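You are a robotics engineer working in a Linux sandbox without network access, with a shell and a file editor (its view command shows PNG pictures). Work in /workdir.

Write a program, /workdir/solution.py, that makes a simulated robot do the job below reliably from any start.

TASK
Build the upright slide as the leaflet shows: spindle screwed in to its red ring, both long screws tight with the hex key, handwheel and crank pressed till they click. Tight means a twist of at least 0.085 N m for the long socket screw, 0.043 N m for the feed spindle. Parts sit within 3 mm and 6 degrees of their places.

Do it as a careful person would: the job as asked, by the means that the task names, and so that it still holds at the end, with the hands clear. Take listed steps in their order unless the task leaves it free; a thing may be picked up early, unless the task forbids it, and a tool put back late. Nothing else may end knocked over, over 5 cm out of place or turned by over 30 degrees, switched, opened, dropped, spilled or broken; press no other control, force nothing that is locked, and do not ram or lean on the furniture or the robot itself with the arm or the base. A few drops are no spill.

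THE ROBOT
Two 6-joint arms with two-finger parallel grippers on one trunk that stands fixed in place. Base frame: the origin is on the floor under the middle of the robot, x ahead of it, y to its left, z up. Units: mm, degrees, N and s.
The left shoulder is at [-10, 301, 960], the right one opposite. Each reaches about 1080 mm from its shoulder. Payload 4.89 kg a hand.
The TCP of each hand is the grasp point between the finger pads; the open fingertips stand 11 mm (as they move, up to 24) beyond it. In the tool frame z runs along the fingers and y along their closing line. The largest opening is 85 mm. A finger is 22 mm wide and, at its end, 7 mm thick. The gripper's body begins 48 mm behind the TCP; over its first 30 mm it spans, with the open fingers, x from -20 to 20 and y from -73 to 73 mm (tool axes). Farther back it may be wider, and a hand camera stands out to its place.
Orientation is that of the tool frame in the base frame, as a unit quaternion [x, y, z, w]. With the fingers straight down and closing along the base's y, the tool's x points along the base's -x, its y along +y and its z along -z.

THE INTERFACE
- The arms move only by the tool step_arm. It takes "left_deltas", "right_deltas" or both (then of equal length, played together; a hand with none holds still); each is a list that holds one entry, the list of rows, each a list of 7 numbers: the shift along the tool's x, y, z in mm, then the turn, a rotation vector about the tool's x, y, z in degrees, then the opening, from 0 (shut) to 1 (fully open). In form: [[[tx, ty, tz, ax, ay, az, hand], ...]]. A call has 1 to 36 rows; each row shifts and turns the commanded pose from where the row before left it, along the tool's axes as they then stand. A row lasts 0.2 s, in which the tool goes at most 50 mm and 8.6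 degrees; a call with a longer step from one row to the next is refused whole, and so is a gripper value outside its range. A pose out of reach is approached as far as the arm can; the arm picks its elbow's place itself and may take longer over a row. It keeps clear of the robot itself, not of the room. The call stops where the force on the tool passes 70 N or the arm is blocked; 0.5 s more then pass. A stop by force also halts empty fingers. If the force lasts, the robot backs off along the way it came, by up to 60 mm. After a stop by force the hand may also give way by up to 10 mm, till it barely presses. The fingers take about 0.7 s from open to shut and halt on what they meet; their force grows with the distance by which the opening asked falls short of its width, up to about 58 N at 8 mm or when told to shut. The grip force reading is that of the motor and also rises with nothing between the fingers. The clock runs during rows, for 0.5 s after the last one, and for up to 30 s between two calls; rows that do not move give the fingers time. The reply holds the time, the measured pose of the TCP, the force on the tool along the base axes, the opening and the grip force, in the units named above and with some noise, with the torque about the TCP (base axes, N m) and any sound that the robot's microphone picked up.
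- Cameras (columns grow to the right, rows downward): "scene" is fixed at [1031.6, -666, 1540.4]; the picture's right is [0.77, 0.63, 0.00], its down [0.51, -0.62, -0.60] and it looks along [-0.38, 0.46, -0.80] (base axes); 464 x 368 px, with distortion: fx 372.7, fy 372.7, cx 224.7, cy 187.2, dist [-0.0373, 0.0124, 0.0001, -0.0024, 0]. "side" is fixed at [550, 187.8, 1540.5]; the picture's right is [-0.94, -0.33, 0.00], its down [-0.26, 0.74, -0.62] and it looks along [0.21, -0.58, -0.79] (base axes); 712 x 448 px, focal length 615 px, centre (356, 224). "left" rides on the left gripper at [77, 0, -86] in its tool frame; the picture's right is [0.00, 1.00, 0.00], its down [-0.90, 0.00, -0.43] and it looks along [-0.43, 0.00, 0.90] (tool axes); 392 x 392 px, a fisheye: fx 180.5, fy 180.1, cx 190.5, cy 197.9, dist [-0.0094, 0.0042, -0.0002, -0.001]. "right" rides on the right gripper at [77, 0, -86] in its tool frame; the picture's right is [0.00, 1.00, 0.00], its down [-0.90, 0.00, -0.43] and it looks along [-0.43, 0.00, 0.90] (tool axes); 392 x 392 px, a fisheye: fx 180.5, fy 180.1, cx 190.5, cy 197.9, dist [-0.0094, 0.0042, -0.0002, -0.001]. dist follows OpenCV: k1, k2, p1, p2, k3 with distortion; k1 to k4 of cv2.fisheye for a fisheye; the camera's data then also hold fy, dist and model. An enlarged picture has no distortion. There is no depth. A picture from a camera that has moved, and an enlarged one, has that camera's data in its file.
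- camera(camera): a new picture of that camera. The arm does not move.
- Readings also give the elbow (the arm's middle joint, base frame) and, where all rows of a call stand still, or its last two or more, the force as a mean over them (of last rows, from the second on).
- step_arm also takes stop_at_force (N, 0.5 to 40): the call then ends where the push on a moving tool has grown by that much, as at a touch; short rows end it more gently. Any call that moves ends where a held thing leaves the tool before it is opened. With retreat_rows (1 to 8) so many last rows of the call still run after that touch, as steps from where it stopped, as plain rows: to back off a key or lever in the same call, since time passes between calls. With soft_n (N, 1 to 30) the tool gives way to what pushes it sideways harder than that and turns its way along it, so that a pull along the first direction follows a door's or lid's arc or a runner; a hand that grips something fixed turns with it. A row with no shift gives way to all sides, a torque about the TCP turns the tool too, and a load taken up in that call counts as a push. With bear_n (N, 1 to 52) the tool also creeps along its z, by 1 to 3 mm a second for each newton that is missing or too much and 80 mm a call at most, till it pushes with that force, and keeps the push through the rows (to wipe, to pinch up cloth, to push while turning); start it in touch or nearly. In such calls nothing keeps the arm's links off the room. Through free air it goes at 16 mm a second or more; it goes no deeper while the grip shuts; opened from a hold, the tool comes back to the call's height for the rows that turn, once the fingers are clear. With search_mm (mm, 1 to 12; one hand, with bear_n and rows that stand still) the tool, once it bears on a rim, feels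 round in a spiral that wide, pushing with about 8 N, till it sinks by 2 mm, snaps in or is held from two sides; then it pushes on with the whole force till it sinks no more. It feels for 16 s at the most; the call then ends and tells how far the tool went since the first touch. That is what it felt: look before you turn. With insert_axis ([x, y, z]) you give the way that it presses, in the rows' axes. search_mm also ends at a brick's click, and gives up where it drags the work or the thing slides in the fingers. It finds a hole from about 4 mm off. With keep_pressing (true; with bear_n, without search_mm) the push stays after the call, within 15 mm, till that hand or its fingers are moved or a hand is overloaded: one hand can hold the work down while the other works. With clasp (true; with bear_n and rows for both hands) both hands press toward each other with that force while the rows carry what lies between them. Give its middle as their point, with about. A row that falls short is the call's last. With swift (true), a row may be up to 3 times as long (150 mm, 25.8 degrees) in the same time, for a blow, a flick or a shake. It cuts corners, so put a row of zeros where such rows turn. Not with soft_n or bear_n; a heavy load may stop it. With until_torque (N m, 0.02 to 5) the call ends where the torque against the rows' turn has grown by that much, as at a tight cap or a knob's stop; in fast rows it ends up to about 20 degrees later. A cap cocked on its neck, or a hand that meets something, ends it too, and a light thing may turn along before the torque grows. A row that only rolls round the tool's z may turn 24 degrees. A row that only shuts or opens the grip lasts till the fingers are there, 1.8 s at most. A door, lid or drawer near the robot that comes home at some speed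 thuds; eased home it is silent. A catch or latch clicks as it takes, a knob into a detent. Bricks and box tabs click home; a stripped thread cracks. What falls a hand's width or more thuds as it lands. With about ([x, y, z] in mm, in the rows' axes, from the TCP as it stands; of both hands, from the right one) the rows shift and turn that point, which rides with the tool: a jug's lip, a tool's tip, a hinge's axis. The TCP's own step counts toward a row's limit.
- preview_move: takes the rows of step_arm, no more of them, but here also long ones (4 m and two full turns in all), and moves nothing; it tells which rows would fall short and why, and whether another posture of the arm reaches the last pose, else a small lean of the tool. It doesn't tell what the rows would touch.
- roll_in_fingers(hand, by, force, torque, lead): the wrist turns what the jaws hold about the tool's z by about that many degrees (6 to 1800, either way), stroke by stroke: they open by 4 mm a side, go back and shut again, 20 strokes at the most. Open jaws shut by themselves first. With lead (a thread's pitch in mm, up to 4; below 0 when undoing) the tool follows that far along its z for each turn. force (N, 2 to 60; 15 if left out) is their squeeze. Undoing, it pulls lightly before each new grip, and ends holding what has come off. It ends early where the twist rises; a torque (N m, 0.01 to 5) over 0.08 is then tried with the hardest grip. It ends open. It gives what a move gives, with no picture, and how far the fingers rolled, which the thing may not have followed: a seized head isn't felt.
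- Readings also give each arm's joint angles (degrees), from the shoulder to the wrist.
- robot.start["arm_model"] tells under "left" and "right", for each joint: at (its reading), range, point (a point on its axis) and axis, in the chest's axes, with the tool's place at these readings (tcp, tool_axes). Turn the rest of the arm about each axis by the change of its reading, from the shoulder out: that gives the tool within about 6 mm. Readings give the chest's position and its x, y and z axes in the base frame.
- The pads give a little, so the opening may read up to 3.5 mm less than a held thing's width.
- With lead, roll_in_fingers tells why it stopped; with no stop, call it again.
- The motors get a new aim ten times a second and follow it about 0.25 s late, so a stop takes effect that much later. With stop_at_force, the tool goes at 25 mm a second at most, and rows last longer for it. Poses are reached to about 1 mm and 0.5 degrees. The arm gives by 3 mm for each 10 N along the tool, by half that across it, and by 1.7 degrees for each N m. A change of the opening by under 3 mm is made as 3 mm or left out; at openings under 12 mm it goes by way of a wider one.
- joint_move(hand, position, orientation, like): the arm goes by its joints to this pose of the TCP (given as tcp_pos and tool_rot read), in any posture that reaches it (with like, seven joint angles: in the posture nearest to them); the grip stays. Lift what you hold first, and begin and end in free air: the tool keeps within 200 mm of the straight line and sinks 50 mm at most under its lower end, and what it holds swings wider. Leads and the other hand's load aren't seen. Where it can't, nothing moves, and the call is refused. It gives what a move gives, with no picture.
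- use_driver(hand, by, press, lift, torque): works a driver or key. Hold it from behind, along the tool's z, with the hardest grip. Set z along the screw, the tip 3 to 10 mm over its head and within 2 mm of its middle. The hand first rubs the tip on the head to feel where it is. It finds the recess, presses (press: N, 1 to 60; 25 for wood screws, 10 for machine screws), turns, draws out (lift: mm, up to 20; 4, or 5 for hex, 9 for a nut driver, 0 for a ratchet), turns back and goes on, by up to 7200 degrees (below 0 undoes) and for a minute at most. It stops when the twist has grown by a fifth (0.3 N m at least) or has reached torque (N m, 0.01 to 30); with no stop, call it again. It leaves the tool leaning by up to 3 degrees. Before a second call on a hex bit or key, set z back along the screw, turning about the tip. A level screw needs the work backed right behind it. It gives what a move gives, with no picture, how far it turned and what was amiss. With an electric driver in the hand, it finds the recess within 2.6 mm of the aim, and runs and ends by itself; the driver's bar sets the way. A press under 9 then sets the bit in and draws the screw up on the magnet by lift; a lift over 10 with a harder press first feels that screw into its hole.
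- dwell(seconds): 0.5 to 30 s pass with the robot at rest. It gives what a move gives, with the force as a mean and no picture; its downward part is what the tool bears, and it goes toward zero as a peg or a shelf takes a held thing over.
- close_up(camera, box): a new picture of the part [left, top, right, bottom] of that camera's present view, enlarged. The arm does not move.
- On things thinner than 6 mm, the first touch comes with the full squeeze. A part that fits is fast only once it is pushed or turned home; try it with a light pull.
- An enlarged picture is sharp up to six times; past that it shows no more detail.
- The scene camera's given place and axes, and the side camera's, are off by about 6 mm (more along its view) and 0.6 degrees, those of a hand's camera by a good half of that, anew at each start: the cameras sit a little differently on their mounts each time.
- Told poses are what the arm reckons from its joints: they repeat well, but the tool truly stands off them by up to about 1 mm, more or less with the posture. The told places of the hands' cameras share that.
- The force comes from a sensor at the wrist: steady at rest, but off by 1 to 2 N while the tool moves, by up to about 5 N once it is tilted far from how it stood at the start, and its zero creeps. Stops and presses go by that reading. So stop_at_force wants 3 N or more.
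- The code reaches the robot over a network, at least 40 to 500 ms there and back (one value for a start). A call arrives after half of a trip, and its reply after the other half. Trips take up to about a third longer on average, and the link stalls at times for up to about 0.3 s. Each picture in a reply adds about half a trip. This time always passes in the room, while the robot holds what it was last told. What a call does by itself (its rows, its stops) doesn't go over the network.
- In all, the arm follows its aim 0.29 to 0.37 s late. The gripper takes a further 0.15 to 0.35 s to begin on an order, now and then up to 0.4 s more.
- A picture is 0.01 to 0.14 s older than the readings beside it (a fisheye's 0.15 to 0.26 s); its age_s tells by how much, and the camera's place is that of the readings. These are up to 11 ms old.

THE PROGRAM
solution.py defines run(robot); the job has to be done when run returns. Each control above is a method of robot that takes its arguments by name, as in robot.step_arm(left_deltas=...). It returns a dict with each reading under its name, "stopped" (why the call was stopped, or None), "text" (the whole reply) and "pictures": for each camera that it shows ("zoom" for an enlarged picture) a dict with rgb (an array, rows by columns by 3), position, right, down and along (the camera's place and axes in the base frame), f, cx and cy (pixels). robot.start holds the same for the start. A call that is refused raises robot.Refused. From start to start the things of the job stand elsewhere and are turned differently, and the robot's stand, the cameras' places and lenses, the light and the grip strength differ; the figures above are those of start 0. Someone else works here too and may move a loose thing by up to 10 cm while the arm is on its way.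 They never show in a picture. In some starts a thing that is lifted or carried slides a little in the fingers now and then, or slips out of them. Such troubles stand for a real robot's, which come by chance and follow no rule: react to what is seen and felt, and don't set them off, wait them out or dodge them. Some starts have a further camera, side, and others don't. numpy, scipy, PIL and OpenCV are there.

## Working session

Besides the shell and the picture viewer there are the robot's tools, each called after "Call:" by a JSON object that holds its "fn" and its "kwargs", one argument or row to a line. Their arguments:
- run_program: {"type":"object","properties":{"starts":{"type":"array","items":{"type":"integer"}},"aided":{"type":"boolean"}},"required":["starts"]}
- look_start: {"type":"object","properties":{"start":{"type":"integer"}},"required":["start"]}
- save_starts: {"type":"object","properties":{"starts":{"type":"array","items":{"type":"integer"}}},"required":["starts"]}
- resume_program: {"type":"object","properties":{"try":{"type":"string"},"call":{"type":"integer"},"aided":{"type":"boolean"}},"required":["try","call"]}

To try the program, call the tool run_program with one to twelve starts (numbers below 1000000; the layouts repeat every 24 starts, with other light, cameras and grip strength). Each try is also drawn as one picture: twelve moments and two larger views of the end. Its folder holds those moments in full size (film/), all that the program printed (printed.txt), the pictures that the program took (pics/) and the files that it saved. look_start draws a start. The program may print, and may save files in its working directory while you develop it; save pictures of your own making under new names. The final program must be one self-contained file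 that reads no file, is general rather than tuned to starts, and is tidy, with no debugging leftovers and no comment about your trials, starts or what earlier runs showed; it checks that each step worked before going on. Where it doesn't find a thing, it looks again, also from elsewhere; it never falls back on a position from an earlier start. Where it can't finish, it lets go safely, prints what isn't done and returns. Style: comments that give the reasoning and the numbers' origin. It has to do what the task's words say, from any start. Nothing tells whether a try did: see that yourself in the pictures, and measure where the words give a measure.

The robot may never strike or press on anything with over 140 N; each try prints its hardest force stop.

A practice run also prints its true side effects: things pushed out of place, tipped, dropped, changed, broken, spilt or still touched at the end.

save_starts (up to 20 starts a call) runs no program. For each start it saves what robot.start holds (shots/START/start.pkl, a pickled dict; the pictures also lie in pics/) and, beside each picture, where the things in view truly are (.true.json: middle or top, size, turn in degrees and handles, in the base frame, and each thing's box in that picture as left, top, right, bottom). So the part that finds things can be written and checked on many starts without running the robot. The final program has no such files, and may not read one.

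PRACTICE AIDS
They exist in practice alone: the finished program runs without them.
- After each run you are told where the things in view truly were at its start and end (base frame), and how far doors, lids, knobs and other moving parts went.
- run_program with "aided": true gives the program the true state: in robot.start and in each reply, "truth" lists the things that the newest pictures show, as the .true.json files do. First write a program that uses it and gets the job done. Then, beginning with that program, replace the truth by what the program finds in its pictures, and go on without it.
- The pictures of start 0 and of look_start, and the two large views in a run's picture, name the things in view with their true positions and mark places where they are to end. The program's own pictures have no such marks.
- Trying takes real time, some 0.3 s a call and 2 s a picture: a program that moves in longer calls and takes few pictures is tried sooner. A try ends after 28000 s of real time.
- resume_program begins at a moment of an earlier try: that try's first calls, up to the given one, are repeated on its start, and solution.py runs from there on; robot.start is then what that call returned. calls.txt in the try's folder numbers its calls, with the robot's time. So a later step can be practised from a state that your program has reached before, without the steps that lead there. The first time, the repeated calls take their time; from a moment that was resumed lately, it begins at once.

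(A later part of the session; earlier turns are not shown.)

```bash
cd /workdir && cat p3_bench.py
```

```text
# ------------------------------------------------------------------------------------ bench

# Colours as Picture.colours gives them: the mean and the spread seen across pictures.
MAT = ((0, 0, 0), (0.1, 0.1, 0.8))
WOOD = ((-0.8, 0.14, -0.4), (0.25, 0.15, 0.5))
WHITE = ((-0.38, -0.14, 0.7), (0.12, 0.1, 0.5))
BLACK = ((-0.39, -0.13, -1.0), (0.14, 0.12, 0.5))
STEEL = ((-0.33, -0.12, 0.3), (0.15, 0.12, 0.9))
COLOURS = {
    "foot": ((-0.13, -0.34, -0.1), (0.1, 0.1, 0.5)),
    "buffer ring": ((-1.7, -0.2, -1.0), (0.5, 0.2, 0.6)),
    "thrust ring": ((-0.52, 0.39, 0.25), (0.15, 0.18, 0.6)),
    "head plate": ((-0.36, -0.2, -0.5), (0.12, 0.1, 0.35)),
    "key": ((-0.14, -0.55, -0.3), (0.15, 0.2, 0.6)),
    "table": WHITE, "collar": WHITE, "handwheel": WHITE,
    "crank": BLACK, "screw": BLACK, "column": STEEL, "spindle": STEEL,
}

# The bench's frame lies on the mat under the first column, with x along the racks, away from
# the robot.  The racks are bolted down, so once they are found, so are the bench's edges and
# all else that is fixed to it.  The sizes were measured in the hand camera's pictures.
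NOMINAL_BENCH_HEIGHT = 740.0
RACKS = (Shape().box((-18, 108), (-17, 17), (0, 36)).box((-18, 108), (51, 85), (0, 36))
         .holes([0, 45], 104, 3.2, 4.1).holes([0, 45], 104, 6.5).holes([0, 45], 103.5, 7))  # and both columns
WOODWORK = (Shape().solid((-18, 108), (-17, 17), (0, 36)).solid((-18, 108), (51, 85), (0, 36))
            .solid((-22, 152), (163, 197), (0, 22)).solid((197, 231), (213, 247), (0, 32))
            .solid((153, 187), (10, 40), (0, 12)))
RACK_HOLES = {"column": [(0, 0), (45, 0)], "spindle": [(90, 0)], "screw": [(-3, 68), (33, 68)], "key": [(91, 68)]}
RACK_MOUTHS = {"column": face(7.6), "spindle": face(5.6), "screw": face(3.6), "key": face(3.5)}
RACK_FLOOR, RACK_DEPTH = 4.0, 32.0  # the holes end this far above the mat and are this deep
LOOSE_PARTS = ("foot", "table", "handwheel", "head plate", "collar", "crank", "thrust ring",
               "buffer ring", "buffer ring")
MAT_LOW, MAT_HIGH = np.array([-85, -590]), np.array([280, 160])  # the part of it that is free
FIXTURES = (
    (Shape().solid((-85, 600), (-590, 690), (-40, 0)), np.eye(4)),  # bench top
    (WOODWORK, np.eye(4)),
    (Shape().solid((-30, 120), (-10, 10), (0, 6)).solid((-30, 120), (58, 78), (0, 6))
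     .solid((-34, 164), (170, 190), (0, 6)).solid((160, 180), (-3, 53), (0, 6))
     .solid((204, 224), (200, 260), (0, 6)), np.eye(4)),  # bolted tabs
    (Shape().solid((-15, 145), (172, 188), (0, 75)).solid((198, 230), (214, 246), (0, 150))
     .solid((-85, 280), (245, 690), (0, 60)), np.eye(4)),  # the other kit and its screwdriver
    (Shape().solid((0, 200), (-480, 690), (0, 340)), shift(287 * X) @ turn(Y, 27)),  # leaflets
    (Shape().solid((-600, 600), (-700, -585), (-700, 900)), np.eye(4)),  # wall
    (Shape().solid((-1100, -186), (-700, -480), (-700, 900)), np.eye(4)),  # door frame
)


# The pose of a part that stands in it, how deep it is, and the face to aim by.
Hole = namedtuple("Hole", "pose depth mouth")


def rack_guesses(pictures):
    """Frames at which wood on green, summed over the pictures, is laid out like the racks."""
    grid = level_grid([700, 0, NOMINAL_BENCH_HEIGHT + 25], 900, 5)
    evidence = np.mean([picture.likeness(WOOD, grid) - picture.likeness(MAT, grid)
                        for picture in pictures], 0)
    rest = shift([-100, -110, 0])
    found = footprints(evidence, grid, WOODWORK, rest, range(-90, 91, 3), 3)
    return [(score, shift(-25 * Z) @ pose) for score, pose in found]


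class Bench:
    """What is known to stand on the bench."""

    def __init__(self):
        self.frame = None
        self.fixtures, self.parts, self.holes = [], [], {}
        self.unsurveyed = True

    def set_frame(self, frame):
        self.frame = frame
        self.fixtures = [Thing(shape, frame @ pose) for shape, pose in FIXTURES]
        # The key's handle lies across its rack.
        self.holes = {kind: [Hole(frame @ upright([x, y, RACK_FLOOR], 90), RACK_DEPTH, RACK_MOUTHS[kind])
                             for x, y in spots] for kind, spots in RACK_HOLES.items()}
        self.parts = [Thing(SHAPES[kind], hole.pose, kind, hole)
                      for kind, holes in self.holes.items() for hole in holes]

    @property
    def height(self):
        return self.frame[2, 3]

    @property
    def things(self):
        """Until every loose part has been seen, the tallest of them might lie anywhere."""
        anywhere = Shape().solid(*zip(MAT_LOW, MAT_HIGH), (0, SHAPES["table"].high[2]))
        return self.known + [Thing(anywhere, self.frame)] * self.unsurveyed

    @property
    def known(self):
        return self.fixtures + self.parts

    def free_holes(self, kind):
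        return [hole for hole in self.holes[kind] if all(part.hole is not hole for part in self.parts)]

    def gap(self, thing, pose, enough=40.0):
        """The least distance that a thing at this pose has from the mat's edges and other things."""
        points = carry(pose, thing.shape.surface(12))
        local = carry(inverse(self.frame), points)[:, :2]
        others = [other for other in self.known[1:] if other is not thing]
        return min((local - MAT_LOW).min(), *[other.distance(points, enough).min() for other in others])

    def room(self, spots, ignore=()):
        """How far points on the mat are from its near edges and from all known things, up to 120."""
        points = np.stack([spots * [1, 1, 0] + (self.height + z) * Z for z in (3, 10)])
        gaps = [other.distance(points, 120).min(0) for other in self.known[1:] if other not in ignore]
        return np.min([*gaps, (carry(inverse(self.frame), spots)[..., :2] - MAT_LOW).min(-1)], 0)

    def recognise(self, pictures, kind, ways, instead_of=()):
        """The likeliest pose in any picture of a part that lies in one of these ways, or None.

        Its colour and footprint propose places, and its edges decide between them.
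        """
        shape, proposals = SHAPES[kind], []
        others = [other for other in self.known if other not in instead_of]
        for picture, rest in itertools.product(pictures, ways):
            top = Thing(shape, rest).corners()[:, 2].max()
            ray = picture.ray(np.array(picture.tone.shape[1::-1]) / 2)
            grid = level_grid(picture.eye + ray * (self.height + 0.8 * top - picture.eye[2]) / ray[2], 230, 2)
            evidence = 2 * picture.likeness(COLOURS[kind], grid) - 1
            yaws = [0] if kind in ROUND_PARTS and rest[2, 2] > 0.99 else range(0, 360, 10)
            for score, pose in footprints(evidence, grid, shape, rest, yaws, 4):
                thing = Thing(shape, shift(-0.8 * top * Z) @ pose, kind)
                if (score > 0.2 and self.room(thing.middle, instead_of) > 3
                        and in_sight(thing.middle[None], picture.eye, others).all()):
                    proposals.append((score, picture, thing))
        best, best_score = None, 0.15
        for score, picture, thing in sorted(proposals, key=lambda proposal: -proposal[0])[:5]:
            found = match_lying(picture.behind(others), thing, 9, 12)
            if found.quality > 0.6 and score * found.quality > best_score:
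                best, best_score = found.pose, score * found.quality
        return best


def match_lying(picture, part, reach, yaw):
    """Matches a part that lies on the mat, both ways round if its ends differ."""
    is_upright = part.pose[2, 2] > 0.99
    if is_upright and part.name in ROUND_PARTS:
        return match(picture, part, flat_play(part.middle, reach))
    twins = [Thing(part.shape, turn(Z, 180, part.middle) @ part.pose)] * (part.name == "table" or not is_upright)
    return max((match(picture, thing, flat_play(part.middle, reach, yaw)) for thing in (part, *twins)),
               key=lambda found: found.quality)


def match_held(picture, part, spot, may_have_turned):
    """Matches a part that the pads hold at a spot: as it was grasped, slid down, or anyhow.

    The pads leave it a shift along them and a turn about the closing line.  From the camera, a
    slide down looks much like a shift across, so the plainest account that fits is taken.
    """
    (x, y, z), spot = picture.tool[:3, :3].T, carry(part.pose, spot)
    slight = [Play(x, 1.5, spot), Play(y, 1)] * may_have_turned
    if may_have_turned and (part.name not in ROUND_PARTS or part.pose[:3, 2] @ z > -0.9):
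        slight.insert(0, Play(z, 1.5, spot))
    lean = [Play(y, 4, spot), Play(x, 1.2)] * may_have_turned
    accounts = [(0, lean + [Play(z, 0.6)]), (0.03, lean + [Play(-Z, 20)])]
    accounts += [(0.1, [Play(y, 15, spot), Play(x, 8), Play(z, 15)])] * may_have_turned
    results = []
    for doubt, plays in accounts:
        found = match(picture, part, slight + plays)
        strain = ((found.amounts / [play.span for play in slight + plays]) ** 2).sum()
        results.append((found.quality - doubt - 0.02 * strain, found))
    return max(results, key=lambda result: result[0])[1]
```

```bash
cd /workdir && cat p4_hand.py
```

```text
# ------------------------------------------------------------------------------------- arms

# Link sizes, worked out from robot.start["arm_model"]: the wrist's offset from the plane of the
# arm, upper arm, forearm, the link between the wrist's bends, and from there to the TCP.
WRIST_OFFSET, UPPER_ARM, FOREARM, WRIST_LINK, TOOL_LENGTH = 134, 425, 392, 100, 242
LONGEST_SPAN = UPPER_ARM + FOREARM - 2.5
ROLL_LIMIT = 168  # the last joint stops at 175 degrees
FULL_OPENING = 85
NOMINAL_MOUNT = shift([76.6, 0, -85.5]) @ turn(Y, -25.45) @ turn(Z, 90)  # the camera in the tool
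# Hand yaw and lean, distance, and the view's tilt and bearing; yaws count from the arm's direction.
CALIBRATION_VIEWS = ((0, 0, 170, 0, 0), (0, 0, 260, 0, 0), (0, 0, 190, 22, 180), (0, 0, 190, 22, 90),
                     (0, -35, 170, 28, 0), (0, 15, 170, 35, 180), (100, 0, 170, 0, 0), (-100, 0, 170, 0, 0))
ROUTE_MARGIN = 14  # fast moves stray a few mm from their line
SLIDE = 8  # with that margin, enough for a part that slides as far as the pads let it
ARM_MARGIN = 12  # where the arm stops; in passing, half of it will do
CRUISING_HEIGHT = 50  # the table, the tallest loose part, is 42 high


def tip_reach(opening):
    """How far the fingertips stand beyond the TCP; they swing back as they open."""
    return np.interp(opening, [0, 12, 25, 42, 64, 85], [22.9, 23.2, 22.7, 21.2, 16.7, 9.7])


@functools.lru_cache(None)
def gripper(opening):
    """The hand's shape in the tool frame, as pictures of it show, and points on its surface."""
    shape, inner, tip = Shape(), opening / 2, tip_reach(opening)
    # Each finger's outer flank runs from its tip over a knuckle to a knee beside the palm.
    knee, knee_y = -61 - 0.28 * opening, 62 + opening / 12
    flank = [knee, tip - 51, tip - 18, tip - 6], [knee_y, inner + 32, inner + 13, inner + 7]
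    levels = [*(tip - np.array([0, 6, 14, 22, 30, 38, 46, 55, 64, 74])), -97]
    for side in (-1, 1):
        for bottom, top in zip(levels, levels[1:]):
            outer, half_x = np.interp([top, bottom], *flank).max(), 11 + 3 * (top < tip - 23)
            shape.solid((-half_x, half_x), (side * inner, side * outer), (top, bottom))
        shape.solid((-20, 20), (side * inner, side * (inner + 14)), (-70, tip - 37))  # inner link
    shape.solid((-20, 20), (-42, 42), (-104, -55))  # palm
    shape.solid((-39, 39), (-39, 39), (-170, -100), is_round=True)  # motor
    shape.solid((-55, -30), (-20, 20), (-122, -86))  # junction box
    # The camera and its bracket take up room, but can't block the camera's own view.
    camera = Shape().solid((62, 97), (-16, 16), (-118, -84)).solid((30, 62), (-16, 16), (-135, -110))
    points = np.vstack([shape.surface(7.5), camera.surface(9)])
    # Points where two solids meet lie inside the whole.
    inside = np.all([shape.distance(points + 0.5 * side * axis) < 0.1 for axis in (X, Y, Z) for side in (-1, 1)], 0)
    return shape, np.unique(points[~inside].round(1), axis=0)


def between(start, end, long_way=False, step=15.0, step_angle=5.0):
    """Poses from one to another: the hand's lean and its spin about the upright change evenly."""
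    def split(pose):
        normal = np.cross(-Z, pose[:3, 2])
        lean = normal / (length(normal) + 1e-12) * np.arctan2(length(normal), -pose[2, 2])
        return lean, heading(-Rotation.from_rotvec(-lean).apply(pose[:3, 0]))
    (lean0, yaw0), (lean1, yaw1) = split(start), split(end)
    spin = wrapped(yaw1 - yaw0)
    spin -= 360 * np.sign(spin) * long_way
    way, angle = end[:3, 3] - start[:3, 3], abs(spin) + np.degrees(length(lean1 - lean0))
    count = int(max(length(way) / step, angle / step_angle)) + 1
    poses = []
    for share in np.arange(1, count + 1) / count:
        pose = tool_pose(start[:3, 3] + share * way, yaw0 + share * spin)
        pose[:3, :3] = cv2.Rodrigues(lean0 + share * (lean1 - lean0))[0] @ pose[:3, :3]
        poses.append(pose)
    return poses


def least_gap(spots, obstacles, enough, radii=0.0):
    """The least gap, up to `enough`, from points or balls to the obstacles."""
    (things, lows, highs), reach = obstacles, np.max(radii) + enough
    near = np.flatnonzero(((spots.max(0) + reach > lows) & (spots.min(0) - reach < highs)).all(1))
    return min([enough, *[(things[i].distance(spots, reach) - radii).min() for i in near]])


def around(point, field):
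    return point + field / 2 * np.array([X, -X, Y, -Y, (X + Y) / 1.5, (X - Y) / 1.5, (Y - X) / 1.5, -(X + Y) / 1.5])


class Hand:
    """One arm with its gripper and camera."""

    def __init__(self, robot, name, bench):
        self.robot, self.name, self.bench = robot, name, bench
        self.side = 1 if name == "left" else -1
        start = self.reply = robot.start
        self.shoulder = np.add(start["arm_model"][name]["point"][0], start["chest position"])
        self.lens = start["pictures"][name]
        self.mount = NOMINAL_MOUNT
        self.opening = FULL_OPENING  # as last asked for
        self.held, self.hold = None, None  # the part in the fingers and its pose in the tool frame
        self.held_width = None
        self.is_askew = False  # whether the held part sits in some way that can't be measured
        self.rough_hold = None  # as at the grasp; measuring starts from here, so errors don't add up
        self.sounds = []
        self.other = None

    # Readings

    def reading(self, key):
        return self.reply[f"{self.name}_{key}"]

    @property
    def pose(self):
        pose = shift(self.reading("tcp_pos"))
        pose[:3, :3] = Rotation.from_quat(self.reading("tool_rot")).as_matrix()
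        return pose

    @property
    def width(self):
        return self.reading("gripper_width")

    # Reach and room

    def posture(self, pose):
        """The last joint's angle and balls (x, y, z, radius) that cover the arm; None out of reach."""
        axis = pose[:3, 2]
        wrist = pose[:3, 3] - TOOL_LENGTH * axis - self.shoulder
        if length(wrist[:2]) < 2 * WRIST_OFFSET:
            return None
        bearing = np.radians(heading(wrist)) + self.side * np.arcsin(WRIST_OFFSET / length(wrist[:2]))
        outward = np.array([np.cos(bearing), np.sin(bearing), 0])
        leftward = np.array([-outward[1], outward[0], 0])
        link = np.cross(axis, leftward)
        if length(link) < 0.5:  # the wrist would be near its singular posture
            return None
        link /= length(link)
        bend, inward = wrist - WRIST_LINK * link, -self.side * leftward
        span = np.hypot(bend @ outward, bend[2])
        roll = np.degrees(np.arctan2(-link @ pose[:3, 1], -link @ pose[:3, 0]))
        if not 200 < span < LONGEST_SPAN or abs(roll) > ROLL_LIMIT:
            return None
        rise = np.arctan2(bend[2], bend @ outward) + np.arccos(
            (UPPER_ARM ** 2 + span ** 2 - FOREARM ** 2) / (2 * UPPER_ARM * span))
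        elbow = UPPER_ARM * (np.cos(rise) * outward + np.sin(rise) * Z)
        hub = bend - WRIST_OFFSET * inward
        limbs = ((138 * inward, elbow + 138 * inward, 60, 9), (elbow + 150 * inward, elbow, 62, 4),
                 (elbow, hub, 56, 14), (hub, bend, 44, 5),
                 (bend - 20 * link, wrist, 44, 4), (wrist - 20 * axis, wrist + 90 * axis, 42, 4))
        return roll, np.vstack([np.c_[np.linspace(a, b, count) + self.shoulder, np.full(count, radius)]
                                for a, b, radius, count in limbs])

    def obstacles(self, ignore=()):
        """All that this arm must not touch, the other arm included, each with its bounding box."""
        things = [thing for thing in self.bench.things if thing is not self.held and thing not in ignore]
        other, posture = Shape(), self.other.posture(self.other.pose)
        for *middle, radius in posture[1] if posture else ():
            other.solid(*[(value - radius, value + radius) for value in middle], is_round=True)
        things.append(Thing(Shape().solid((-100, 100), (-75, 75), (-170, 25)), self.other.pose))
        things += [Thing(other, np.eye(4))] * bool(posture)
        corners = np.array([thing.corners() for thing in things])
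        return things, corners.min(1), corners.max(1)

    def arm_gap(self, pose, obstacles, enough=ARM_MARGIN):
        """The least gap, up to `enough`, from the arm's links to anything."""
        posture = self.posture(pose)
        if posture is None:
            return -np.inf
        return least_gap(posture[1][:, :3], obstacles, enough, posture[1][:, 3])

    def clearance(self, pose, obstacles, opening=None, load=None, enough=ROUTE_MARGIN, margin=ARM_MARGIN):
        """The least gap, up to `enough`, from the hand and its load (tool frame points) to anything.

        Where the arm's links don't keep their margin, there is none at all.
        """
        if self.arm_gap(pose, obstacles, margin + 1) < margin:
            return -np.inf
        points = gripper(round(self.width if opening is None else opening))[1]
        return least_gap(carry(pose, points if load is None else np.vstack([points, load])), obstacles, enough)

    def load(self):
        """Points on the held part, in the tool frame, as it is and as it would be after a slide."""
        if self.held is None:
            return None
        points = carry(self.hold, self.held.shape.surface(8))
        return np.vstack([points, points - SLIDE * self.pose[2, :3]])

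    def raised(self, pose, height):
        """The pose at this height or above, drawn toward the shoulder if the arm's reach needs it."""
        inward = (self.shoulder - pose[:3, 3]) * [1, 1, 0]
        for pull in range(0, 200, 8):
            corner = shift(max(0, height - pose[2, 3]) * Z + pull * inward / length(inward)) @ pose
            if self.posture(corner):
                break
        return corner

    def route(self, goal):
        """The lowest clear way as legs of (end, whether it spins the long way, least gap), or None."""
        start, obstacles, load = self.pose, self.obstacles(), self.load()
        margin = np.clip(self.arm_gap(start, obstacles) - 2, -20, ARM_MARGIN / 2)
        ends = [(pose[:3, 3], max(self.clearance(pose, obstacles, load=load, margin=margin), -5))
                for pose in (start, goal)]
        if ends[1][1] < 1:
            return None

        def leg(begin, end, long_way):
            poses, least = between(begin, end, long_way), np.inf
            postures = [self.posture(pose) for pose in poses]
            if None in postures or abs(np.diff([roll for roll, _ in postures])).max(initial=0) > 40:
                return None
            for pose in poses:
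                # Straight over the ends a narrow gap will do; it has to open up away from them.
                wanted = [min(gap - 1, 2) + 0.4 * length((pose[:3, 3] - spot)[:2]) for spot, gap in ends]
                gap = self.clearance(pose, obstacles, load=load, margin=margin)
                if gap < min(ROUTE_MARGIN - 1, *wanted):
                    return None
                least = min(least, gap)
            return end, long_way, least

        def over(pose, height):
            # Loose parts may have been moved, so all but short ways pass over the tallest of them.
            points = np.vstack([gripper(round(self.width))[1], *[load] * (load is not None)])
            lacking = self.bench.height + CRUISING_HEIGHT - carry(pose, points)[:, 2].min()
            is_far = length((goal - start)[:2, 3]) > 25
            return self.raised(pose, max(height, pose[2, 3] + lacking * is_far))

        def ways():
            heights = np.arange(min(start[2, 3], goal[2, 3], 1090), 1100, 25)
            yield from ([over(start, height), over(goal, height)] for height in heights)
            # Far out, the arm can rise only by drawing in, and may first have to swing clear.
            for height, swing in itertools.product(heights[::-2], (8, -8)):
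                aside = turn(Z, swing, self.shoulder) @ over(start, 0)
                yield [over(start, 0), aside, over(aside, height), over(goal, height)]
            bearing = heading(start[:3, 3] + goal[:3, 3] - 2 * self.shoulder)
            hub = upright(self.shoulder, bearing) @ tool_pose([560, 0, 110], 0)
            yield from ([over(start, height), hub, over(goal, height)] for height in (940, 1000, 1060))

        for corners in ways():
            legs = []
            for begin, end in zip([start, *corners], [*corners, goal]):
                if not np.allclose(begin, end) and None not in legs:
                    legs.append(leg(begin, end, False) or leg(begin, end, True))
            if None not in legs:
                return legs
        return None

    # Moving

    def call(self, control, **arguments):
        try:
            self.reply = getattr(self.robot, control)(**arguments)
        except self.robot.Refused as refusal:
            raise Setback(f"{control} was refused: {refusal}") from None
        self.sounds += [line for line in self.reply["text"].splitlines() if line.startswith("heard")]
        if self.held is not None:
            self.held.pose = self.pose @ self.hold
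            if self.width < self.held_width / 2:
                part, self.held = self.held, None
                raise Dropped(part)
            if abs(self.width - self.held_width) > 2.5 and not self.is_askew:
                self.is_askew = True
                raise Setback(f"the {self.held.name} has turned in the fingers")
        return self.reply["stopped"]

    def play(self, rows, **options):
        """Runs rows of six numbers; returns why they were stopped, if they were."""
        rows = [[*map(float, row), self.opening / FULL_OPENING] for row in rows]
        for first in range(0, len(rows), 36):
            stopped = self.call("step_arm", **{f"{self.name}_deltas": [rows[first:first + 36]]}, **options)
            if stopped:
                return stopped
        return None

    def follow(self, poses, rest=0, **options):
        """Rows are reckoned from where the tool is read to be, so no error adds up between moves."""
        poses = [self.pose, *poses]
        rows = [np.r_[(inverse(a) @ b)[:3, 3], rotation_between(a, b)] for a, b in zip(poses, poses[1:])]
        return self.play(rows + [np.zeros(6)] * rest, **options)

    def line(self, goal, step=40.0, long_way=False, **options):
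        return self.follow(between(self.pose, goal, long_way, step, 8.3), **options)

    def rise(self, distance, step=20.0, **options):
        """Straight up, as far as the arm reaches."""
        poses = [pose for pose in between(self.pose, shift(distance * Z) @ self.pose, step=2) if self.posture(pose)]
        if poses:
            self.line(poses[-1], step, **options)

    def back_off(self):
        """Draws the open fingers off what they held: back along them, or else straight up."""
        goal = self.pose @ shift(-28 * Z)
        if self.posture(goal):
            self.line(goal, step=10)
        else:
            self.rise(28, step=10)

    def lower(self, distance, force, step=3.0, **options):
        """Straight down until something pushes back; True if it did."""
        return bool(self.line(shift(-distance * Z) @ self.pose, step, stop_at_force=force, **options))

    def travel(self, goal):
        """Goes to a pose by a clear way, slowly where that is narrow, and comes to rest."""
        legs = self.route(goal)
        if legs is None:
            raise Setback("no clear way for the arm")
        for end, long_way, gap in legs:
            stopped = self.line(end, 40 if gap > 9 else 14, long_way, rest=3 * (end is legs[-1][0]))
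            if stopped:
                raise Setback(f"a move was {stopped}")

    def settle(self, goal, point=(0, 0, 0), within=0.35):
        """Works off the joints' play until a point of the tool frame stands where the goal has it.

        Each try ends going down, so that going on downward does not shift the play again.
        Turning back takes the play along, about 0.6 mm, so small misses are made up only in part.
        """
        for tries in range(4):
            miss = carry(goal, point) - carry(self.pose, point)
            askew = length(rotation_between(self.pose, goal))
            if length(miss[:2]) < within and abs(miss[2]) < 1.5 and askew < 0.6:
                return
            share = 0.4 if tries and length(miss) < 1.2 else 1
            aim = goal if askew > 0.5 else shift(share * miss) @ self.pose
            above = [shift(height * Z) @ aim for height in (5, 2.5, 0)]
            self.follow(between(self.pose, above[0]) + above, rest=1)

    def roll(self, degrees, rest=0, **options):
        """Turns the hand about its own axis, in the longest rows that are allowed for it."""
        count = int(abs(degrees) / 24) + 1
        return self.play([[0, 0, 0, 0, 0, degrees / count]] * count + [np.zeros(6)] * rest, **options)

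    def pause(self):
        self.play([np.zeros(6)] * 5)

    def set_fingers(self, opening):
        self.opening = opening
        self.play([np.zeros(6)] * 2)

    # Looking

    def snap(self, points):
        """An enlarged picture that takes in these points."""
        pixels = project(self.lens, self.pose @ self.mount, points)
        size = self.lens["rgb"].shape[0]
        # A sixth of the view is as sharp as it gets; boxes much over 160 px come back distorted.
        box = int(np.clip(np.ptp(pixels, axis=0).max(), size / 6 + 1, 160))
        left, top = np.clip((pixels.min(0) + pixels.max(0) - box) / 2, 0, size - box).astype(int).tolist()
        data = self.robot.close_up(camera=self.name, box=[left, top, left + box, top + box])["pictures"]["zoom"]
        # The picture's axes have one more decimal than the tool's reading, so they give its turn.
        tool = moved_to(camera_pose(data) @ inverse(NOMINAL_MOUNT), self.pose[:3, 3])
        blockers = [Thing(gripper(max(0, round(self.width - 3)))[0], tool)] + [self.held] * bool(self.held)
        return Picture(data, tool @ self.mount, tool, blockers)

    def look(self, point, field, *arguments, **options):
        """Goes to a view of a spot and takes an enlarged picture that is `field` wide there."""
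        pose = self.view(point, field, *arguments, **options)
        if pose is None:
            raise Unreachable("no place from which to look")
        self.travel(pose)
        return self.snap(around(point, field))

    def view(self, point, field, distance=160.0, like=None, bearing=None, tilts=(0, 8, 16, 24, 32, 40)):
        """The tool's pose for seeing a spot from as nearly straight above as the arm allows, or None.

        From there a place doesn't depend on heights, and with the hand turned as it will be
        to work there (`like`), the errors of the arm and the camera's mount largely cancel.
        The view tilts toward the shoulder if it must, or toward `bearing` if that is given.
        """
        like = self.pose if like is None else like
        bearing = heading(self.shoulder - point) if bearing is None else bearing
        turns = [like] + [tool_pose(point, yaw, lean) for lean in (0, -20, 20, -40, 40) for yaw in range(0, 360, 20)]
        options = []
        for tilt, extra, hand in itertools.product(tilts, (0, 30, 60, 100), turns):
            ray = -(upright((0, 0, 0), bearing) @ turn(Y, tilt))[:3, 2]
            camera = hand[:3, :3] @ self.mount[:3]
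            if ray @ camera[:, 2] > np.cos(np.radians(38)):
                cost = 6 * tilts.index(tilt) ** 1.3 + extra / 10 + length(rotation_between(like, hand)) / 12
                options.append((cost + 2 * (hand is not like), moved_to(hand, point - (distance + extra) * ray - camera[:, 3])))
        spots = point + min(0.25 * field, 30) * np.array([0 * X, X, -X, Y, -Y])
        obstacles, load = self.obstacles(), self.load()

        def is_good(pose):
            own = [Thing(gripper(round(self.width))[0], pose)]
            own += [Thing(self.held.shape, pose @ self.hold)] if self.held else []
            return (self.posture(pose) and in_sight(spots, carry(pose, self.mount[:3, 3]), own).all()
                    and self.clearance(pose, obstacles, load=load) >= ROUTE_MARGIN - 2)

        good = filter(is_good, (pose for _, pose in sorted(options, key=lambda option: option[0])))
        return next((pose for pose in itertools.islice(good, 8) if self.route(pose) is not None), None)

    def measure_hold(self, is_at_seat=False):
        """Measures how the held part sits in the fingers; False if the picture doesn't show it well."""
        part = self.held
        points = carry(part.pose, part.shape.surface(8))
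        picture = self.snap(part.middle + 1.25 * (np.vstack([points, points - 6 * Z]) - part.middle))
        # At its seat, a rod's tip is hidden or may be taken for the rim of the hole.
        is_tip_seen = not (is_at_seat and part.shape.is_rod)
        part.pose = picture.tool @ (self.rough_hold if is_tip_seen else self.hold)
        found = match_held(picture, part, GRIPS[part.name].spot, is_tip_seen)
        if found.quality > 0.5:
            self.hold = inverse(picture.tool) @ found.pose
        part.pose = self.pose @ self.hold
        return found.quality > 0.5

    def sight(self, anchors):
        """Views of the two column tops from all sides, as (picture, which column, pixel).

        Turning the hand shows where the camera sits across it; leaning it shows how far along.
        """
        middle, sightings = anchors.mean(0), []
        outward = heading(middle - self.shoulder)
        for yaw, lean, distance, tilt, bearing in CALIBRATION_VIEWS:
            try:
                picture = self.look(middle, 80, distance, tool_pose(middle, outward + yaw, lean),
                                    outward + bearing, (tilt,))
            except Unreachable:
                continue
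            for i, anchor in enumerate(anchors):
                found = match(picture, Thing(COLUMN_TOP, shift(anchor)), flat_play(anchor, 12))
                if found.quality > 0.65:
                    sightings.append((picture, i, picture.project(found.pose[:3, 3])))
        if len(sightings) < 1.2 * len(CALIBRATION_VIEWS):
            raise Setback("too few views of the columns to calibrate the camera")
        return sightings

    def calibrate(self, sightings, anchors, height_error):
        """Finds the camera's true mount and returns the places of the sighted column tops."""
        def unpack(values):
            mount = NOMINAL_MOUNT @ shift(values[:3]) @ turn(values[3:6], 1)
            return mount, anchors + np.c_[values[7:].reshape(2, 2), [values[6]] * 2]

        def misses(values):
            mount, places = unpack(values)
            seen = [(project(picture.lens, picture.tool @ mount, places[i]) - pixel)
                    * length(places[i] - picture.eye) / picture.lens["f"] for picture, i, pixel in sightings]
            # A sighting is good to 0.2 mm; the mount is said to be off by some 4 mm and 0.4 degrees.
            return np.r_[np.ravel(seen) / 0.2, values[:7] / [4, 4, 6, 0.4, 0.4, 0.4, height_error]]

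        solution = least_squares(misses, np.zeros(11), loss="soft_l1")
        if np.median(abs(solution.fun)) > 1.5:
            raise Setback("the views of the columns disagree")
        self.mount, places = unpack(solution.x)
        return places

    def touch(self, point):
        """Rests the shut fingertips on a point; returns how much higher than that they stopped."""
        self.set_fingers(0)
        poses = [tool_pose(point + (tip_reach(0) + 12) * Z, yaw) for yaw in range(0, 360, 30)]
        obstacles = self.obstacles()
        pose = max(poses, key=lambda pose: self.clearance(pose, obstacles, enough=8)
                   - length(rotation_between(self.pose, pose)) / 100)
        self.travel(pose)
        self.settle(pose, within=0.5)
        if not self.lower(19, force=5, step=1.2):
            self.rise(19)
            raise Setback("nothing is felt where a part should be")
        return self.pose[2, 3] - tip_reach(0) - point[2]

    def draw_in(self):
        """Pulls the hand a stretch toward its shoulder, which is safe before the room is known."""
        inward = (self.shoulder - self.pose[:3, 3]) * [1, 1, 0]
        if length(inward) > 450:
            self.line(shift(90 * inward / length(inward) + 20 * Z) @ self.pose, rest=3)

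    def park(self):
        """Folds the arm in, as far out of the other's way as the room allows."""
        for bearing in range(15, -75, -15):
            pose = turn(Z, self.side * bearing, self.shoulder) @ tool_pose(self.shoulder + [390, 0, 130], 0)
            if self.clearance(pose, self.obstacles(), enough=50) >= 50 and self.route(pose) is not None:
                return self.travel(pose)
```

```bash
cd /workdir && cat p5_grasp.py && sed -n 1,330p p6_job.py
```

```text
# ----------------------------------------------------------------------------------- grasps

# The spot of a part that the pads hold, how far below it the fingertips reach, and the ways to
# close on it as (direction, width); no direction means any diameter.  Only the first way is
# used for fitting.  The spots are high enough for the fingers to clear what is already built.
Grip = namedtuple("Grip", "spot bite ways")
GRIPS = {
    "foot": Grip((0, 0, 11), 9, [(Y, 76)]),
    "column": Grip((0, 0, 90), 9, [(None, 14)]),
    "buffer ring": Grip((0, 0, 4), 4, [(None, 24)]),
    "table": Grip((0, -4, 28), 8, [(Y, 34), (X, 76)]),
    "spindle": Grip((0, 0, 69), 7, [(None, 10)]),
    "thrust ring": Grip((0, 0, 4), 4, [(None, 20)]),
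    "head plate": Grip((0, 0, 8), 6, [(Y, 32), (X, 76)]),
    "screw": Grip((0, 0, 121), 7, [(None, 10)]),
    "key": Grip((0, 0, 98), 12, [(X, 68), (Y, 16)]),  # lengthwise, the handle hides no shaft
    "collar": Grip((0, 0, 6), 4, [(None, 26)]),
    "handwheel": Grip((0, 0, 10), 7, [(None, 54)]),
    "crank": Grip((0, 0, 28), 7, [(None, 13), (Z, 36)]),
}
PAD_HALF_WIDTH = 11
HOVER = 25  # the last stretch down to a part is guarded
LEAST_GAP = 2.0  # places are known to about 1 mm
# How much wider than the part the fingers open, and how far aside they stand, as room gets tight.
SQUEEZES = ((14, 0), (7, 0), (7, 1), (7, -1), (7, 2.5), (7, -2.5), (7, 4), (7, -4))
RELEASE_GAP = 4  # on each side, on letting go
Grasp = namedtuple("Grasp", "pose width opening hold")
EVERY_SPIN = range(0, 360, 15)


def grasp_pose(part, width, yaw, lean, floor):
    """The tool's pose for a grasp whose fingertips stay above `floor`."""
    grip, tip = GRIPS[part.name], tip_reach(width)
    spot, axes = carry(part.pose, grip.spot), tool_pose((0, 0, 0), yaw, lean)[:3, :3]
    closing = axes[:, 1] if part.pose[2, 2] < 0.9 else 0 * Y
    spot += closing * (closing @ (part.middle - spot))
    slope = axes[2, 0]
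    # Leaning pads reach down only with one corner, so that is the one to put beside the spot.
    position = spot - axes @ [-np.clip(14 * slope, -7, 7), 0, tip - 3]
    corner = axes @ [-PAD_HALF_WIDTH * np.sign(slope), 0, tip]
    position[2] = max(floor, spot[2] - grip.bite) - corner[2]
    # What leans in its rack is taken at that lean, so that it comes to lie along the fingers.
    askew = np.cross(Z, part.pose[:3, 2]) * (part.pose[2, 2] > 0.9)
    return turn(askew, np.degrees(1), spot) @ tool_pose(position, yaw, lean)


def closing_yaws(part, direction, first):
    """The hand's yaws at which level pads lie flat on the part; `first` is one for a round part."""
    axis = part.pose[:3, 2]
    if direction is None:
        return first + np.arange(0, 360, 10) if abs(axis[2]) > 0.9 else (heading(axis), heading(-axis))
    normal = part.pose[:3, :3] @ direction
    return (heading(normal) + 90, heading(normal) - 90) if abs(normal[2]) < 0.2 else ()


def grasps(hand, part, leans, ways, margin=ARM_MARGIN):
    """The grasps that the arm reaches and that have room, roomiest first for each lean in turn."""
    bench = hand.bench
    obstacles, with_bench = hand.obstacles(ignore=[part, bench.fixtures[0]]), hand.obstacles(ignore=[part])

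    def with_room(centred, width):
        for slack, aside in SQUEEZES:
            pose, opening = centred @ shift(aside * X), min(width + slack, FULL_OPENING)
            pose[2, 3] = centred[2, 3]
            gap = min(hand.clearance(shift(z * Z) @ pose, obstacles, opening, None, 10, margin) for z in (0, HOVER))
            if gap >= LEAST_GAP and hand.clearance(pose, with_bench, opening, None, 1, margin) > 0:
                cost = (length(rotation_between(hand.pose, pose)) / 90 - gap - slack / 3 + abs(aside)
                        + 2 * (not sees_from_above(hand, pose, part.middle)))
                return [(cost, Grasp(pose, width, opening, inverse(pose) @ part.pose))]
            if gap < -2 and (slack, aside) == SQUEEZES[1]:
                break
        return []

    for lean, floor in itertools.product(leans, (1.2, 4)):
        # Yaws count from the racks, so that the fingers fit in between them.
        options = [option for direction, width in ways
                   for yaw in closing_yaws(part, direction, heading(bench.frame[:3, 0]))
                   for option in with_room(grasp_pose(part, width, yaw, lean, bench.height + floor), width)]
        yield from (grasp for _, grasp in sorted(options, key=lambda option: option[0]))


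def sees_from_above(hand, pose, point):
    """Whether the arm can hold its camera straight over a point with the hand turned like this."""
    return hand.posture(moved_to(pose, point + 160 * Z - pose[:3, :3] @ hand.mount[:3, 3])) is not None


def best_placing(hand, part, hold, width, places, lift):
    """Of these poses for a held part, the one that leaves the hand the most room; None if none does."""
    obstacles, best, best_cost = hand.obstacles(ignore=[part]), None, np.inf
    for place in places:
        pose = place @ inverse(hold)
        posture = hand.posture(pose)
        if posture and pose[2, 2] < -0.17 and hand.posture(shift(lift * Z) @ pose):
            # The fingertips may come as close to the bench as they were in picking the part up.
            gap = hand.clearance(shift(Z) @ pose, obstacles, min(width + 2 * RELEASE_GAP, FULL_OPENING), enough=8)
            cost = (abs(posture[0]) / 90 - gap + 100 * length(place[2, :2]) * (place[2, 2] > 0.9)
                    + 2 * (not sees_from_above(hand, pose, place[:3, 3] + 20 * Z)))
            if gap >= 1.2 and cost < best_cost:
                best, best_cost = place, cost
    return best


# ------------------------------------------------------------------------------------ finding

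class Lookout:
    """Keeps what is known of the bench up to date."""

    def __init__(self, robot):
        self.robot, self.bench = robot, Bench()
        self.hands = [Hand(robot, name, self.bench) for name in ("left", "right")]
        self.hands[0].other, self.hands[1].other = self.hands[::-1]
        self.hand = None  # the one that works
        self.built = []  # the foot and what has been fitted
        self.lost = []  # the parts whose places aren't known
        self.pictures = []  # of surveys that did not find them all
        self.setbacks = 0  # in all
        self.tries = 0  # that have failed at the present step

    def named(self, kind):
        return [part for part in self.bench.parts if part.name == kind]

    @property
    def foot(self):
        return self.named("foot")[0]

    @property
    def key(self):
        return self.named("key")[0]

    def find_bench(self):
        """Finds the racks, picks the nearer arm for the work and calibrates its camera."""
        pictures, bench = self.robot.start["pictures"], self.bench
        if self.setbacks:
            for hand in self.hands:
                hand.draw_in()
            pictures = {name: self.robot.camera(camera=name)["pictures"][name] for name in pictures}
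        score, frame = rack_guesses([Picture(data) for data in pictures.values()])[0]
        if score < 0.15:
            raise Setback("the racks are not to be seen")
        bench.set_frame(frame)
        middle = carry(frame, [*(MAT_LOW + MAT_HIGH) / 2, 0])
        hand = self.hand = min(self.hands, key=lambda hand: length(hand.shoulder - middle))
        hand.other.park()
        hand.set_fingers(0)
        picture = hand.look(Thing(RACKS, frame).middle, 230, 270)

        def fit_racks(frame, plays):
            found = match(picture, Thing(RACKS, frame), plays)
            if found.quality < 0.5:
                raise Setback("the racks are not where they seemed to be")
            bench.set_frame(found.pose)

        def column_tops():
            return np.array([column.position + column.shape.high * Z for column in self.named("column")])

        fit_racks(frame, flat_play(Thing(RACKS, frame).middle, 30, 6) + [Play(Z, 8)])
        sightings = hand.sight(column_tops())
        tops = hand.calibrate(sightings, column_tops(), height_error=10)
        # Pictures give the height to 2 mm only, which is too coarse for the flat parts.
        tops += hand.touch(tops[0]) * Z
        hand.rise(15)
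        tops = hand.calibrate(sightings, tops, height_error=0.1)
        picture.pose = picture.tool @ hand.mount
        fit_racks(shift((tops - column_tops()).mean(0)) @ bench.frame, flat_play(tops.mean(0), 1, 2))
        self.lost = [Thing(SHAPES[kind], None, kind) for kind in LOOSE_PARTS]

    def overview(self):
        """Pictures that cover the mat; after a setback they are taken from other places."""
        self.bench.unsurveyed = True
        if self.hand.held is None:
            self.hand.set_fingers(0)
        aside = 40 * upright((0, 0, 0), 140 * self.setbacks)[:3, 0] * (self.setbacks > 0)
        pictures = []
        # The fingers hide a corner of each picture, so the views overlap by half.
        for row, y in enumerate((90, -60, -210, -360)):
            for x in (-20, 95, 210)[::(-1) ** row]:
                with contextlib.suppress(Unreachable):
                    pictures.append(self.hand.look(carry(self.bench.frame, aside + [x, y, 0]), 290, 320))
        return pictures

    def survey(self):
        """Looks over the mat for the parts whose places aren't known, the large ones first."""
        self.pictures = self.pictures[-12:] + self.overview()
        for part in sorted(self.lost, key=lambda part: -np.prod(part.shape.high - part.shape.low)):
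            ways = rests(part.name) if self.setbacks else rests(part.name)[:1]
            pose = self.bench.recognise(self.pictures, part.name, ways)
            if pose is not None:
                part.pose, part.hole = pose, None
            if pose is not None or part.hole:  # what is not on the mat may be in its hole after all
                self.lost.remove(part)
                self.bench.parts.append(part)
        if self.lost:
            missing = ", ".join(part.name for part in self.lost)
            # It may have been taken for another part, so the next survey starts afresh.
            for part in self.loose():
                self.lose(part)
            raise Setback(f"not found: {missing}")
        self.bench.unsurveyed, self.pictures = False, []

    def loose(self):
        """The parts that lie on the mat."""
        return [part for part in self.bench.parts
                if part not in self.built and part is not self.hand.held and not part.hole]

    def lose(self, part):
        self.bench.parts.remove(part)
        self.lost.append(part)

    def find_again(self, picture, part):
        """The pose of a part that lies on the mat near where it was, or None."""
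        found = match_lying(picture, part, 10, 8)
        if found.quality < 0.9:
            found = max(found, match_lying(picture, part, 30, 15), key=lambda found: found.quality)
        # A block that has been pushed along itself still has three quarters of its edges in
        # line.  Only once it has been searched for in vain is a low quality put down to the light.
        return found.pose if found.quality > (0.8 if self.tries < 2 else 0.6) else None

    def inspect(self, part):
        """Measures a part that is not yet fitted from straight above."""
        top = part.middle + (part.corners()[:, 2].max() - part.middle[2]) * Z
        field = 2 * length(part.corners()[:, :2] - top[:2]).max() + 20
        picture = self.hand.look(top, field, max(160, 1.45 * field)).behind(self.bench.known)
        if part.hole:
            pivot = carry(part.pose, part.hole.depth / 2 * Z)
            plays = [Play(Z, 12, pivot)] * (part.name == "key")
            lean = min(np.degrees(2 / part.hole.depth), 8)  # the holes are up to 2 mm too wide
            found = match(picture, part, plays + [Play(axis, lean, pivot) for axis in (X, Y)])
            pose = found.pose if found.quality > 0.6 else None
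        else:
            pose = self.find_again(picture, part)
        if pose is None:
            self.lose(part)
            raise Setback(f"the {part.name} is not where it was")
        part.pose = pose
        if part.name == "handwheel":
            hole = shift([CRANK_OFFSET, 0, part.shape.high[2]])
            spin = max(range(0, 360, 3),
                       key=lambda spin: edge_fit(picture, Thing(CRANK_HOLE, part.pose @ turn(Z, spin) @ hole)))
            part.pose = part.pose @ turn(Z, spin)
            part.pose = match(picture, part, [Play(Z, 3, part.position)]).pose

    def look_at_foot(self, like=None):
        """A picture from high enough over the slide for its upper parts not to hide the foot."""
        top = self.foot.position + self.foot.shape.high * Z
        stack = max(part.corners()[:, 2].max() for part in self.built) - top[2]
        return self.hand.look(top, 170, 250 + stack * (stack > 110), like)

    def track_foot(self, like=None):
        """Measures the foot afresh and moves all that is built with it."""
        foot = self.foot
        pose = self.find_again(self.look_at_foot(like).behind(self.bench.parts), foot)
        motion = (self.search_foot() if pose is None else pose) @ inverse(foot.pose)
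        for part in self.built:
            part.pose = motion @ part.pose

    def search_foot(self):
        """The pose of a foot that has been pushed aside, which is taken to turn it but little."""
        pictures, was = self.overview(), self.foot.pose
        pose = self.bench.recognise(pictures, "foot", rests("foot"), instead_of=self.built)
        self.bench.unsurveyed = False
        if pose is None:
            raise Setback("the foot is not to be found")
        return pose if pose[:3, 0] @ was[:3, 0] > 0 else pose @ turn(Z, 180)

    def aim(self, marks, like):
        """The motion that takes these faces from where they should be to where they are seen."""
        expected = np.array([mark.position for mark in marks])
        middle = expected.mean(0)
        picture = self.hand.look(middle, 45 + length(expected[-1] - expected[0]), 140, like).behind(self.built)
        found = [match(picture, mark, flat_play(mark.position, 4.5)) for mark in marks]
        if min(mark.quality for mark in found) < 0.5:
            raise Setback("the seat is not to be seen")
        seen = np.array([mark.pose[:3, 3] for mark in found])
        spin = wrapped(heading(seen[-1] - seen[0]) - heading(expected[-1] - expected[0]))
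        return shift(seen.mean(0) - middle) @ turn(Z, spin, middle)


# ----------------------------------------------------------------------------------- handling

NUDGES = [0 * X] + [0.8 * upright((0, 0, 0), angle)[:3, 0] for angle in (0, 120, 240, 60, 180, 300)]
HEIGHT_SLACK = 2.0  # felt heights repeat to 0.7 mm, and the arm is off by up to 1 mm
FITTING_LEANS = (0, 10, -10)
ANY_LEAN = (0, 15, -15, 25, -25, 35, -35, 45, -45, 55, -55)
TIPPING_LEANS = (20, -20, 35, -35, 45, -45)  # a part that lies is stood up by a quarter turn of the hand


class Handler(Lookout):
    """Picks parts up and puts them down."""

    def __init__(self, robot):
        super().__init__(robot)
        self.bad_grasps = []  # the tool's poses at grasps that have just gone wrong
        self.origin = None  # the pose and hole from which the held part was taken

    def plans(self, part, places, lift):
        """The grasps with which a part can be taken up and fitted at one of the places."""
        leans = FITTING_LEANS if part.pose[2, 2] > 0.9 else TIPPING_LEANS
        if part.hole and part is self.key:  # it can't be moved nearer first
            leans = FITTING_LEANS + (20, -20, 30, -30)
        verdicts = {}
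        for grasp in grasps(self.hand, part, leans, GRIPS[part.name].ways[:1]):
            # Grasps that differ only by a round part's own spin fare alike at the places.
            kind = (grasp.hold[:3, 2:] if len(places) > 2 else grasp.hold[:3]).round(1) + 0.0
            if kind.tobytes() not in verdicts:
                verdicts[kind.tobytes()] = best_placing(self.hand, part, grasp.hold, grasp.width, places, lift)
            if verdicts[kind.tobytes()] is not None:
                yield grasp

    def is_usable(self, grasp):
        """Whether there is a way to a grasp and it is unlike those that have gone wrong."""
        return (all(length(rotation_between(grasp.pose, pose)) > 15 for pose in self.bad_grasps[-2:])
                and self.hand.route(self.approach(grasp)) is not None)

    def approach(self, grasp):
        return self.hand.raised(shift(HOVER * Z) @ grasp.pose, grasp.pose[2, 3] + HOVER + 15)

    def fetch(self, part, places, lift):
        """Takes up a part such that it can be fitted at one of the places from `lift` above."""
        for _ in range(4):
            self.inspect(part)
            grasp = next(filter(self.is_usable, itertools.islice(self.plans(part, places, lift), 10)), None)
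            if grasp is not None:
                return self.pick(part, grasp)
            if part.hole:
                break
            self.relocate(part, lambda: any(self.plans(part, places, lift)))
        self.bad_grasps.clear()
        raise Setback(f"no way to take hold of the {part.name}")

    def pick(self, part, grasp):
        hand, hole = self.hand, part.hole
        hand.travel(self.approach(grasp))
        hand.set_fingers(grasp.opening)
        hand.settle(shift(HOVER * Z) @ grasp.pose, within=0.5)
        self.bad_grasps.append(grasp.pose)
        if hand.lower(hand.pose[2, 3] - grasp.pose[2, 3], force=6, step=2.5):
            short = hand.pose[2, 3] - grasp.pose[2, 3]
            hand.rise(1 if short < 2 else HOVER)
            if short >= 2:
                raise Setback(f"the fingers met something above the {part.name}")
        hand.set_fingers(0)
        if not -4 < hand.width - grasp.width < 2.5:
            hand.set_fingers(grasp.opening)
            hand.rise(HOVER)
            raise Setback(f"the fingers did not close on the {part.name}")
        self.bad_grasps.clear()
        self.origin = part.pose, hole
        # Closing has centred the part between the pads.
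        hold = inverse(hand.pose) @ part.pose
        hand.held, hand.held_width, hand.is_askew, part.hole = part, hand.width, False, None
        hand.hold = hand.rough_hold = shift(-(hold - grasp.hold)[1, 3] * Y) @ hold
        lift = hole.depth + 10 if hole else 18
        if hole and not hand.posture(shift(lift * Z) @ hand.pose):
            hand.line(self.tipping(hole) @ hand.pose)
        hand.rise(lift, step=8)

    def tipping(self, hole):
        """The lean toward the shoulder that a hole in the rack allows; it adds 8 mm to the reach."""
        inward = (self.hand.shoulder - hole.pose[:3, 3]) * [1, 1, 0]
        return turn(np.cross(Z, inward / length(inward)), 1.5, carry(hole.pose, hole.depth / 2 * Z))

    def free_places(self, part):
        """Poses on the mat and well in reach, the right way up; near and roomy ones come first."""
        hand, bench = self.hand, self.bench
        spots = carry(bench.frame, [[x, y, 0] for x in range(-40, 250, 25) for y in range(-440, 140, 25)])
        reach = length((spots - hand.shoulder)[:, :2])
        room = bench.room(spots, [part]) - np.sort(part.shape.high - part.shape.low)[1] / 2
        fixed = hand.obstacles(ignore=bench.parts)
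        arm_room = [hand.arm_gap(tool_pose(spot + 30 * Z, 0), fixed, 30) for spot in spots]
        usable = (reach > 520) & (reach < 840) & (room > 12) & (np.array(arm_room) > ARM_MARGIN + 8)
        cost = length(spots - part.middle) - 6 * np.minimum(room, 60) + 2 * np.maximum(reach - 760, 0)
        rest = rests(part.name)[0]
        yaw = heading(part.pose[:3, :3] @ rest[0, :3])
        return [upright(spot, yaw + spin) @ rest for spot in spots[usable][np.argsort(cost[usable])][:60]
                for spin in sorted(range(-150, 181, 30), key=abs)]

    def any_grasps(self, part):
        """Grasps that will do for moving a part; the hand leans and the arm comes as close as need be."""
        is_toppled = part.pose[2, 2] < rests(part.name)[0][2, 2] - 0.5
        for margin, way in itertools.product((ARM_MARGIN, ARM_MARGIN / 2), GRIPS[part.name].ways):
            yield from itertools.islice(grasps(self.hand, part, TIPPING_LEANS if is_toppled else ANY_LEAN,
                                               [way], margin), 6)

    def find_move(self, part, suits, places=None):
        """A grasp and a place with which a loose part can be moved to where it `suits`, or None."""
        options = list(itertools.islice(filter(self.is_usable, self.any_grasps(part)), 6))
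        for place in (places or self.free_places(part)) * bool(options):
            if self.bench.gap(part, place) > 10:
                grasp = next((grasp for grasp in options if best_placing(
                    self.hand, part, grasp.hold, grasp.width, [place], HOVER) is not None), None)
                if grasp is not None and suppose(part, suits, pose=place):
                    return grasp, place
        return None

    def move(self, part, suits):
        """Moves a loose part that has just been inspected to where it `suits`; False if it can't."""
        found = self.find_move(part, suits)
        if found:
            self.pick(part, found[0])
            self.set_down([found[1]])
        return bool(found)

    def relocate(self, part, suits):
        """Moves a loose part to where it `suits`, or else moves what stands in the way of that."""
        if self.move(part, suits):
            return
        for other in sorted([self.key, *self.loose()], key=lambda other: length(other.middle - part.middle)):
            # The key goes back to its rack afterward, so the new place has to suit with it there.
            wanted = functools.partial(suppose, other, suits, pose=other.pose) if other.hole else suits
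            found = other is not part and suppose(other, functools.partial(self.find_move, part, wanted),
                                                  pose=shift(-500 * Z) @ other.pose)
            if not found:
                continue
            is_free = functools.partial(self.find_move, part, wanted, [found[1]])
            if other.hole:
                self.stand(other, [(hole, [spin]) for hole in self.key_holes(part) for spin in (90, -90, 0)
                                   if suppose(other, is_free, pose=hole.pose @ turn(Z, spin))])
                self.inspect(part)
                self.move(part, wanted)
                return self.return_key()
            self.inspect(other)
            if self.move(other, is_free):
                return
        self.bad_grasps.clear()
        raise Setback(f"the {part.name} is out of reach")

    def key_holes(self, part):
        """Where the key can stand while a part is moved: in its rack or in the loose head plate."""
        holes = [self.key.hole, *self.bench.free_holes("screw")]
        for plate in self.named("head plate"):
```

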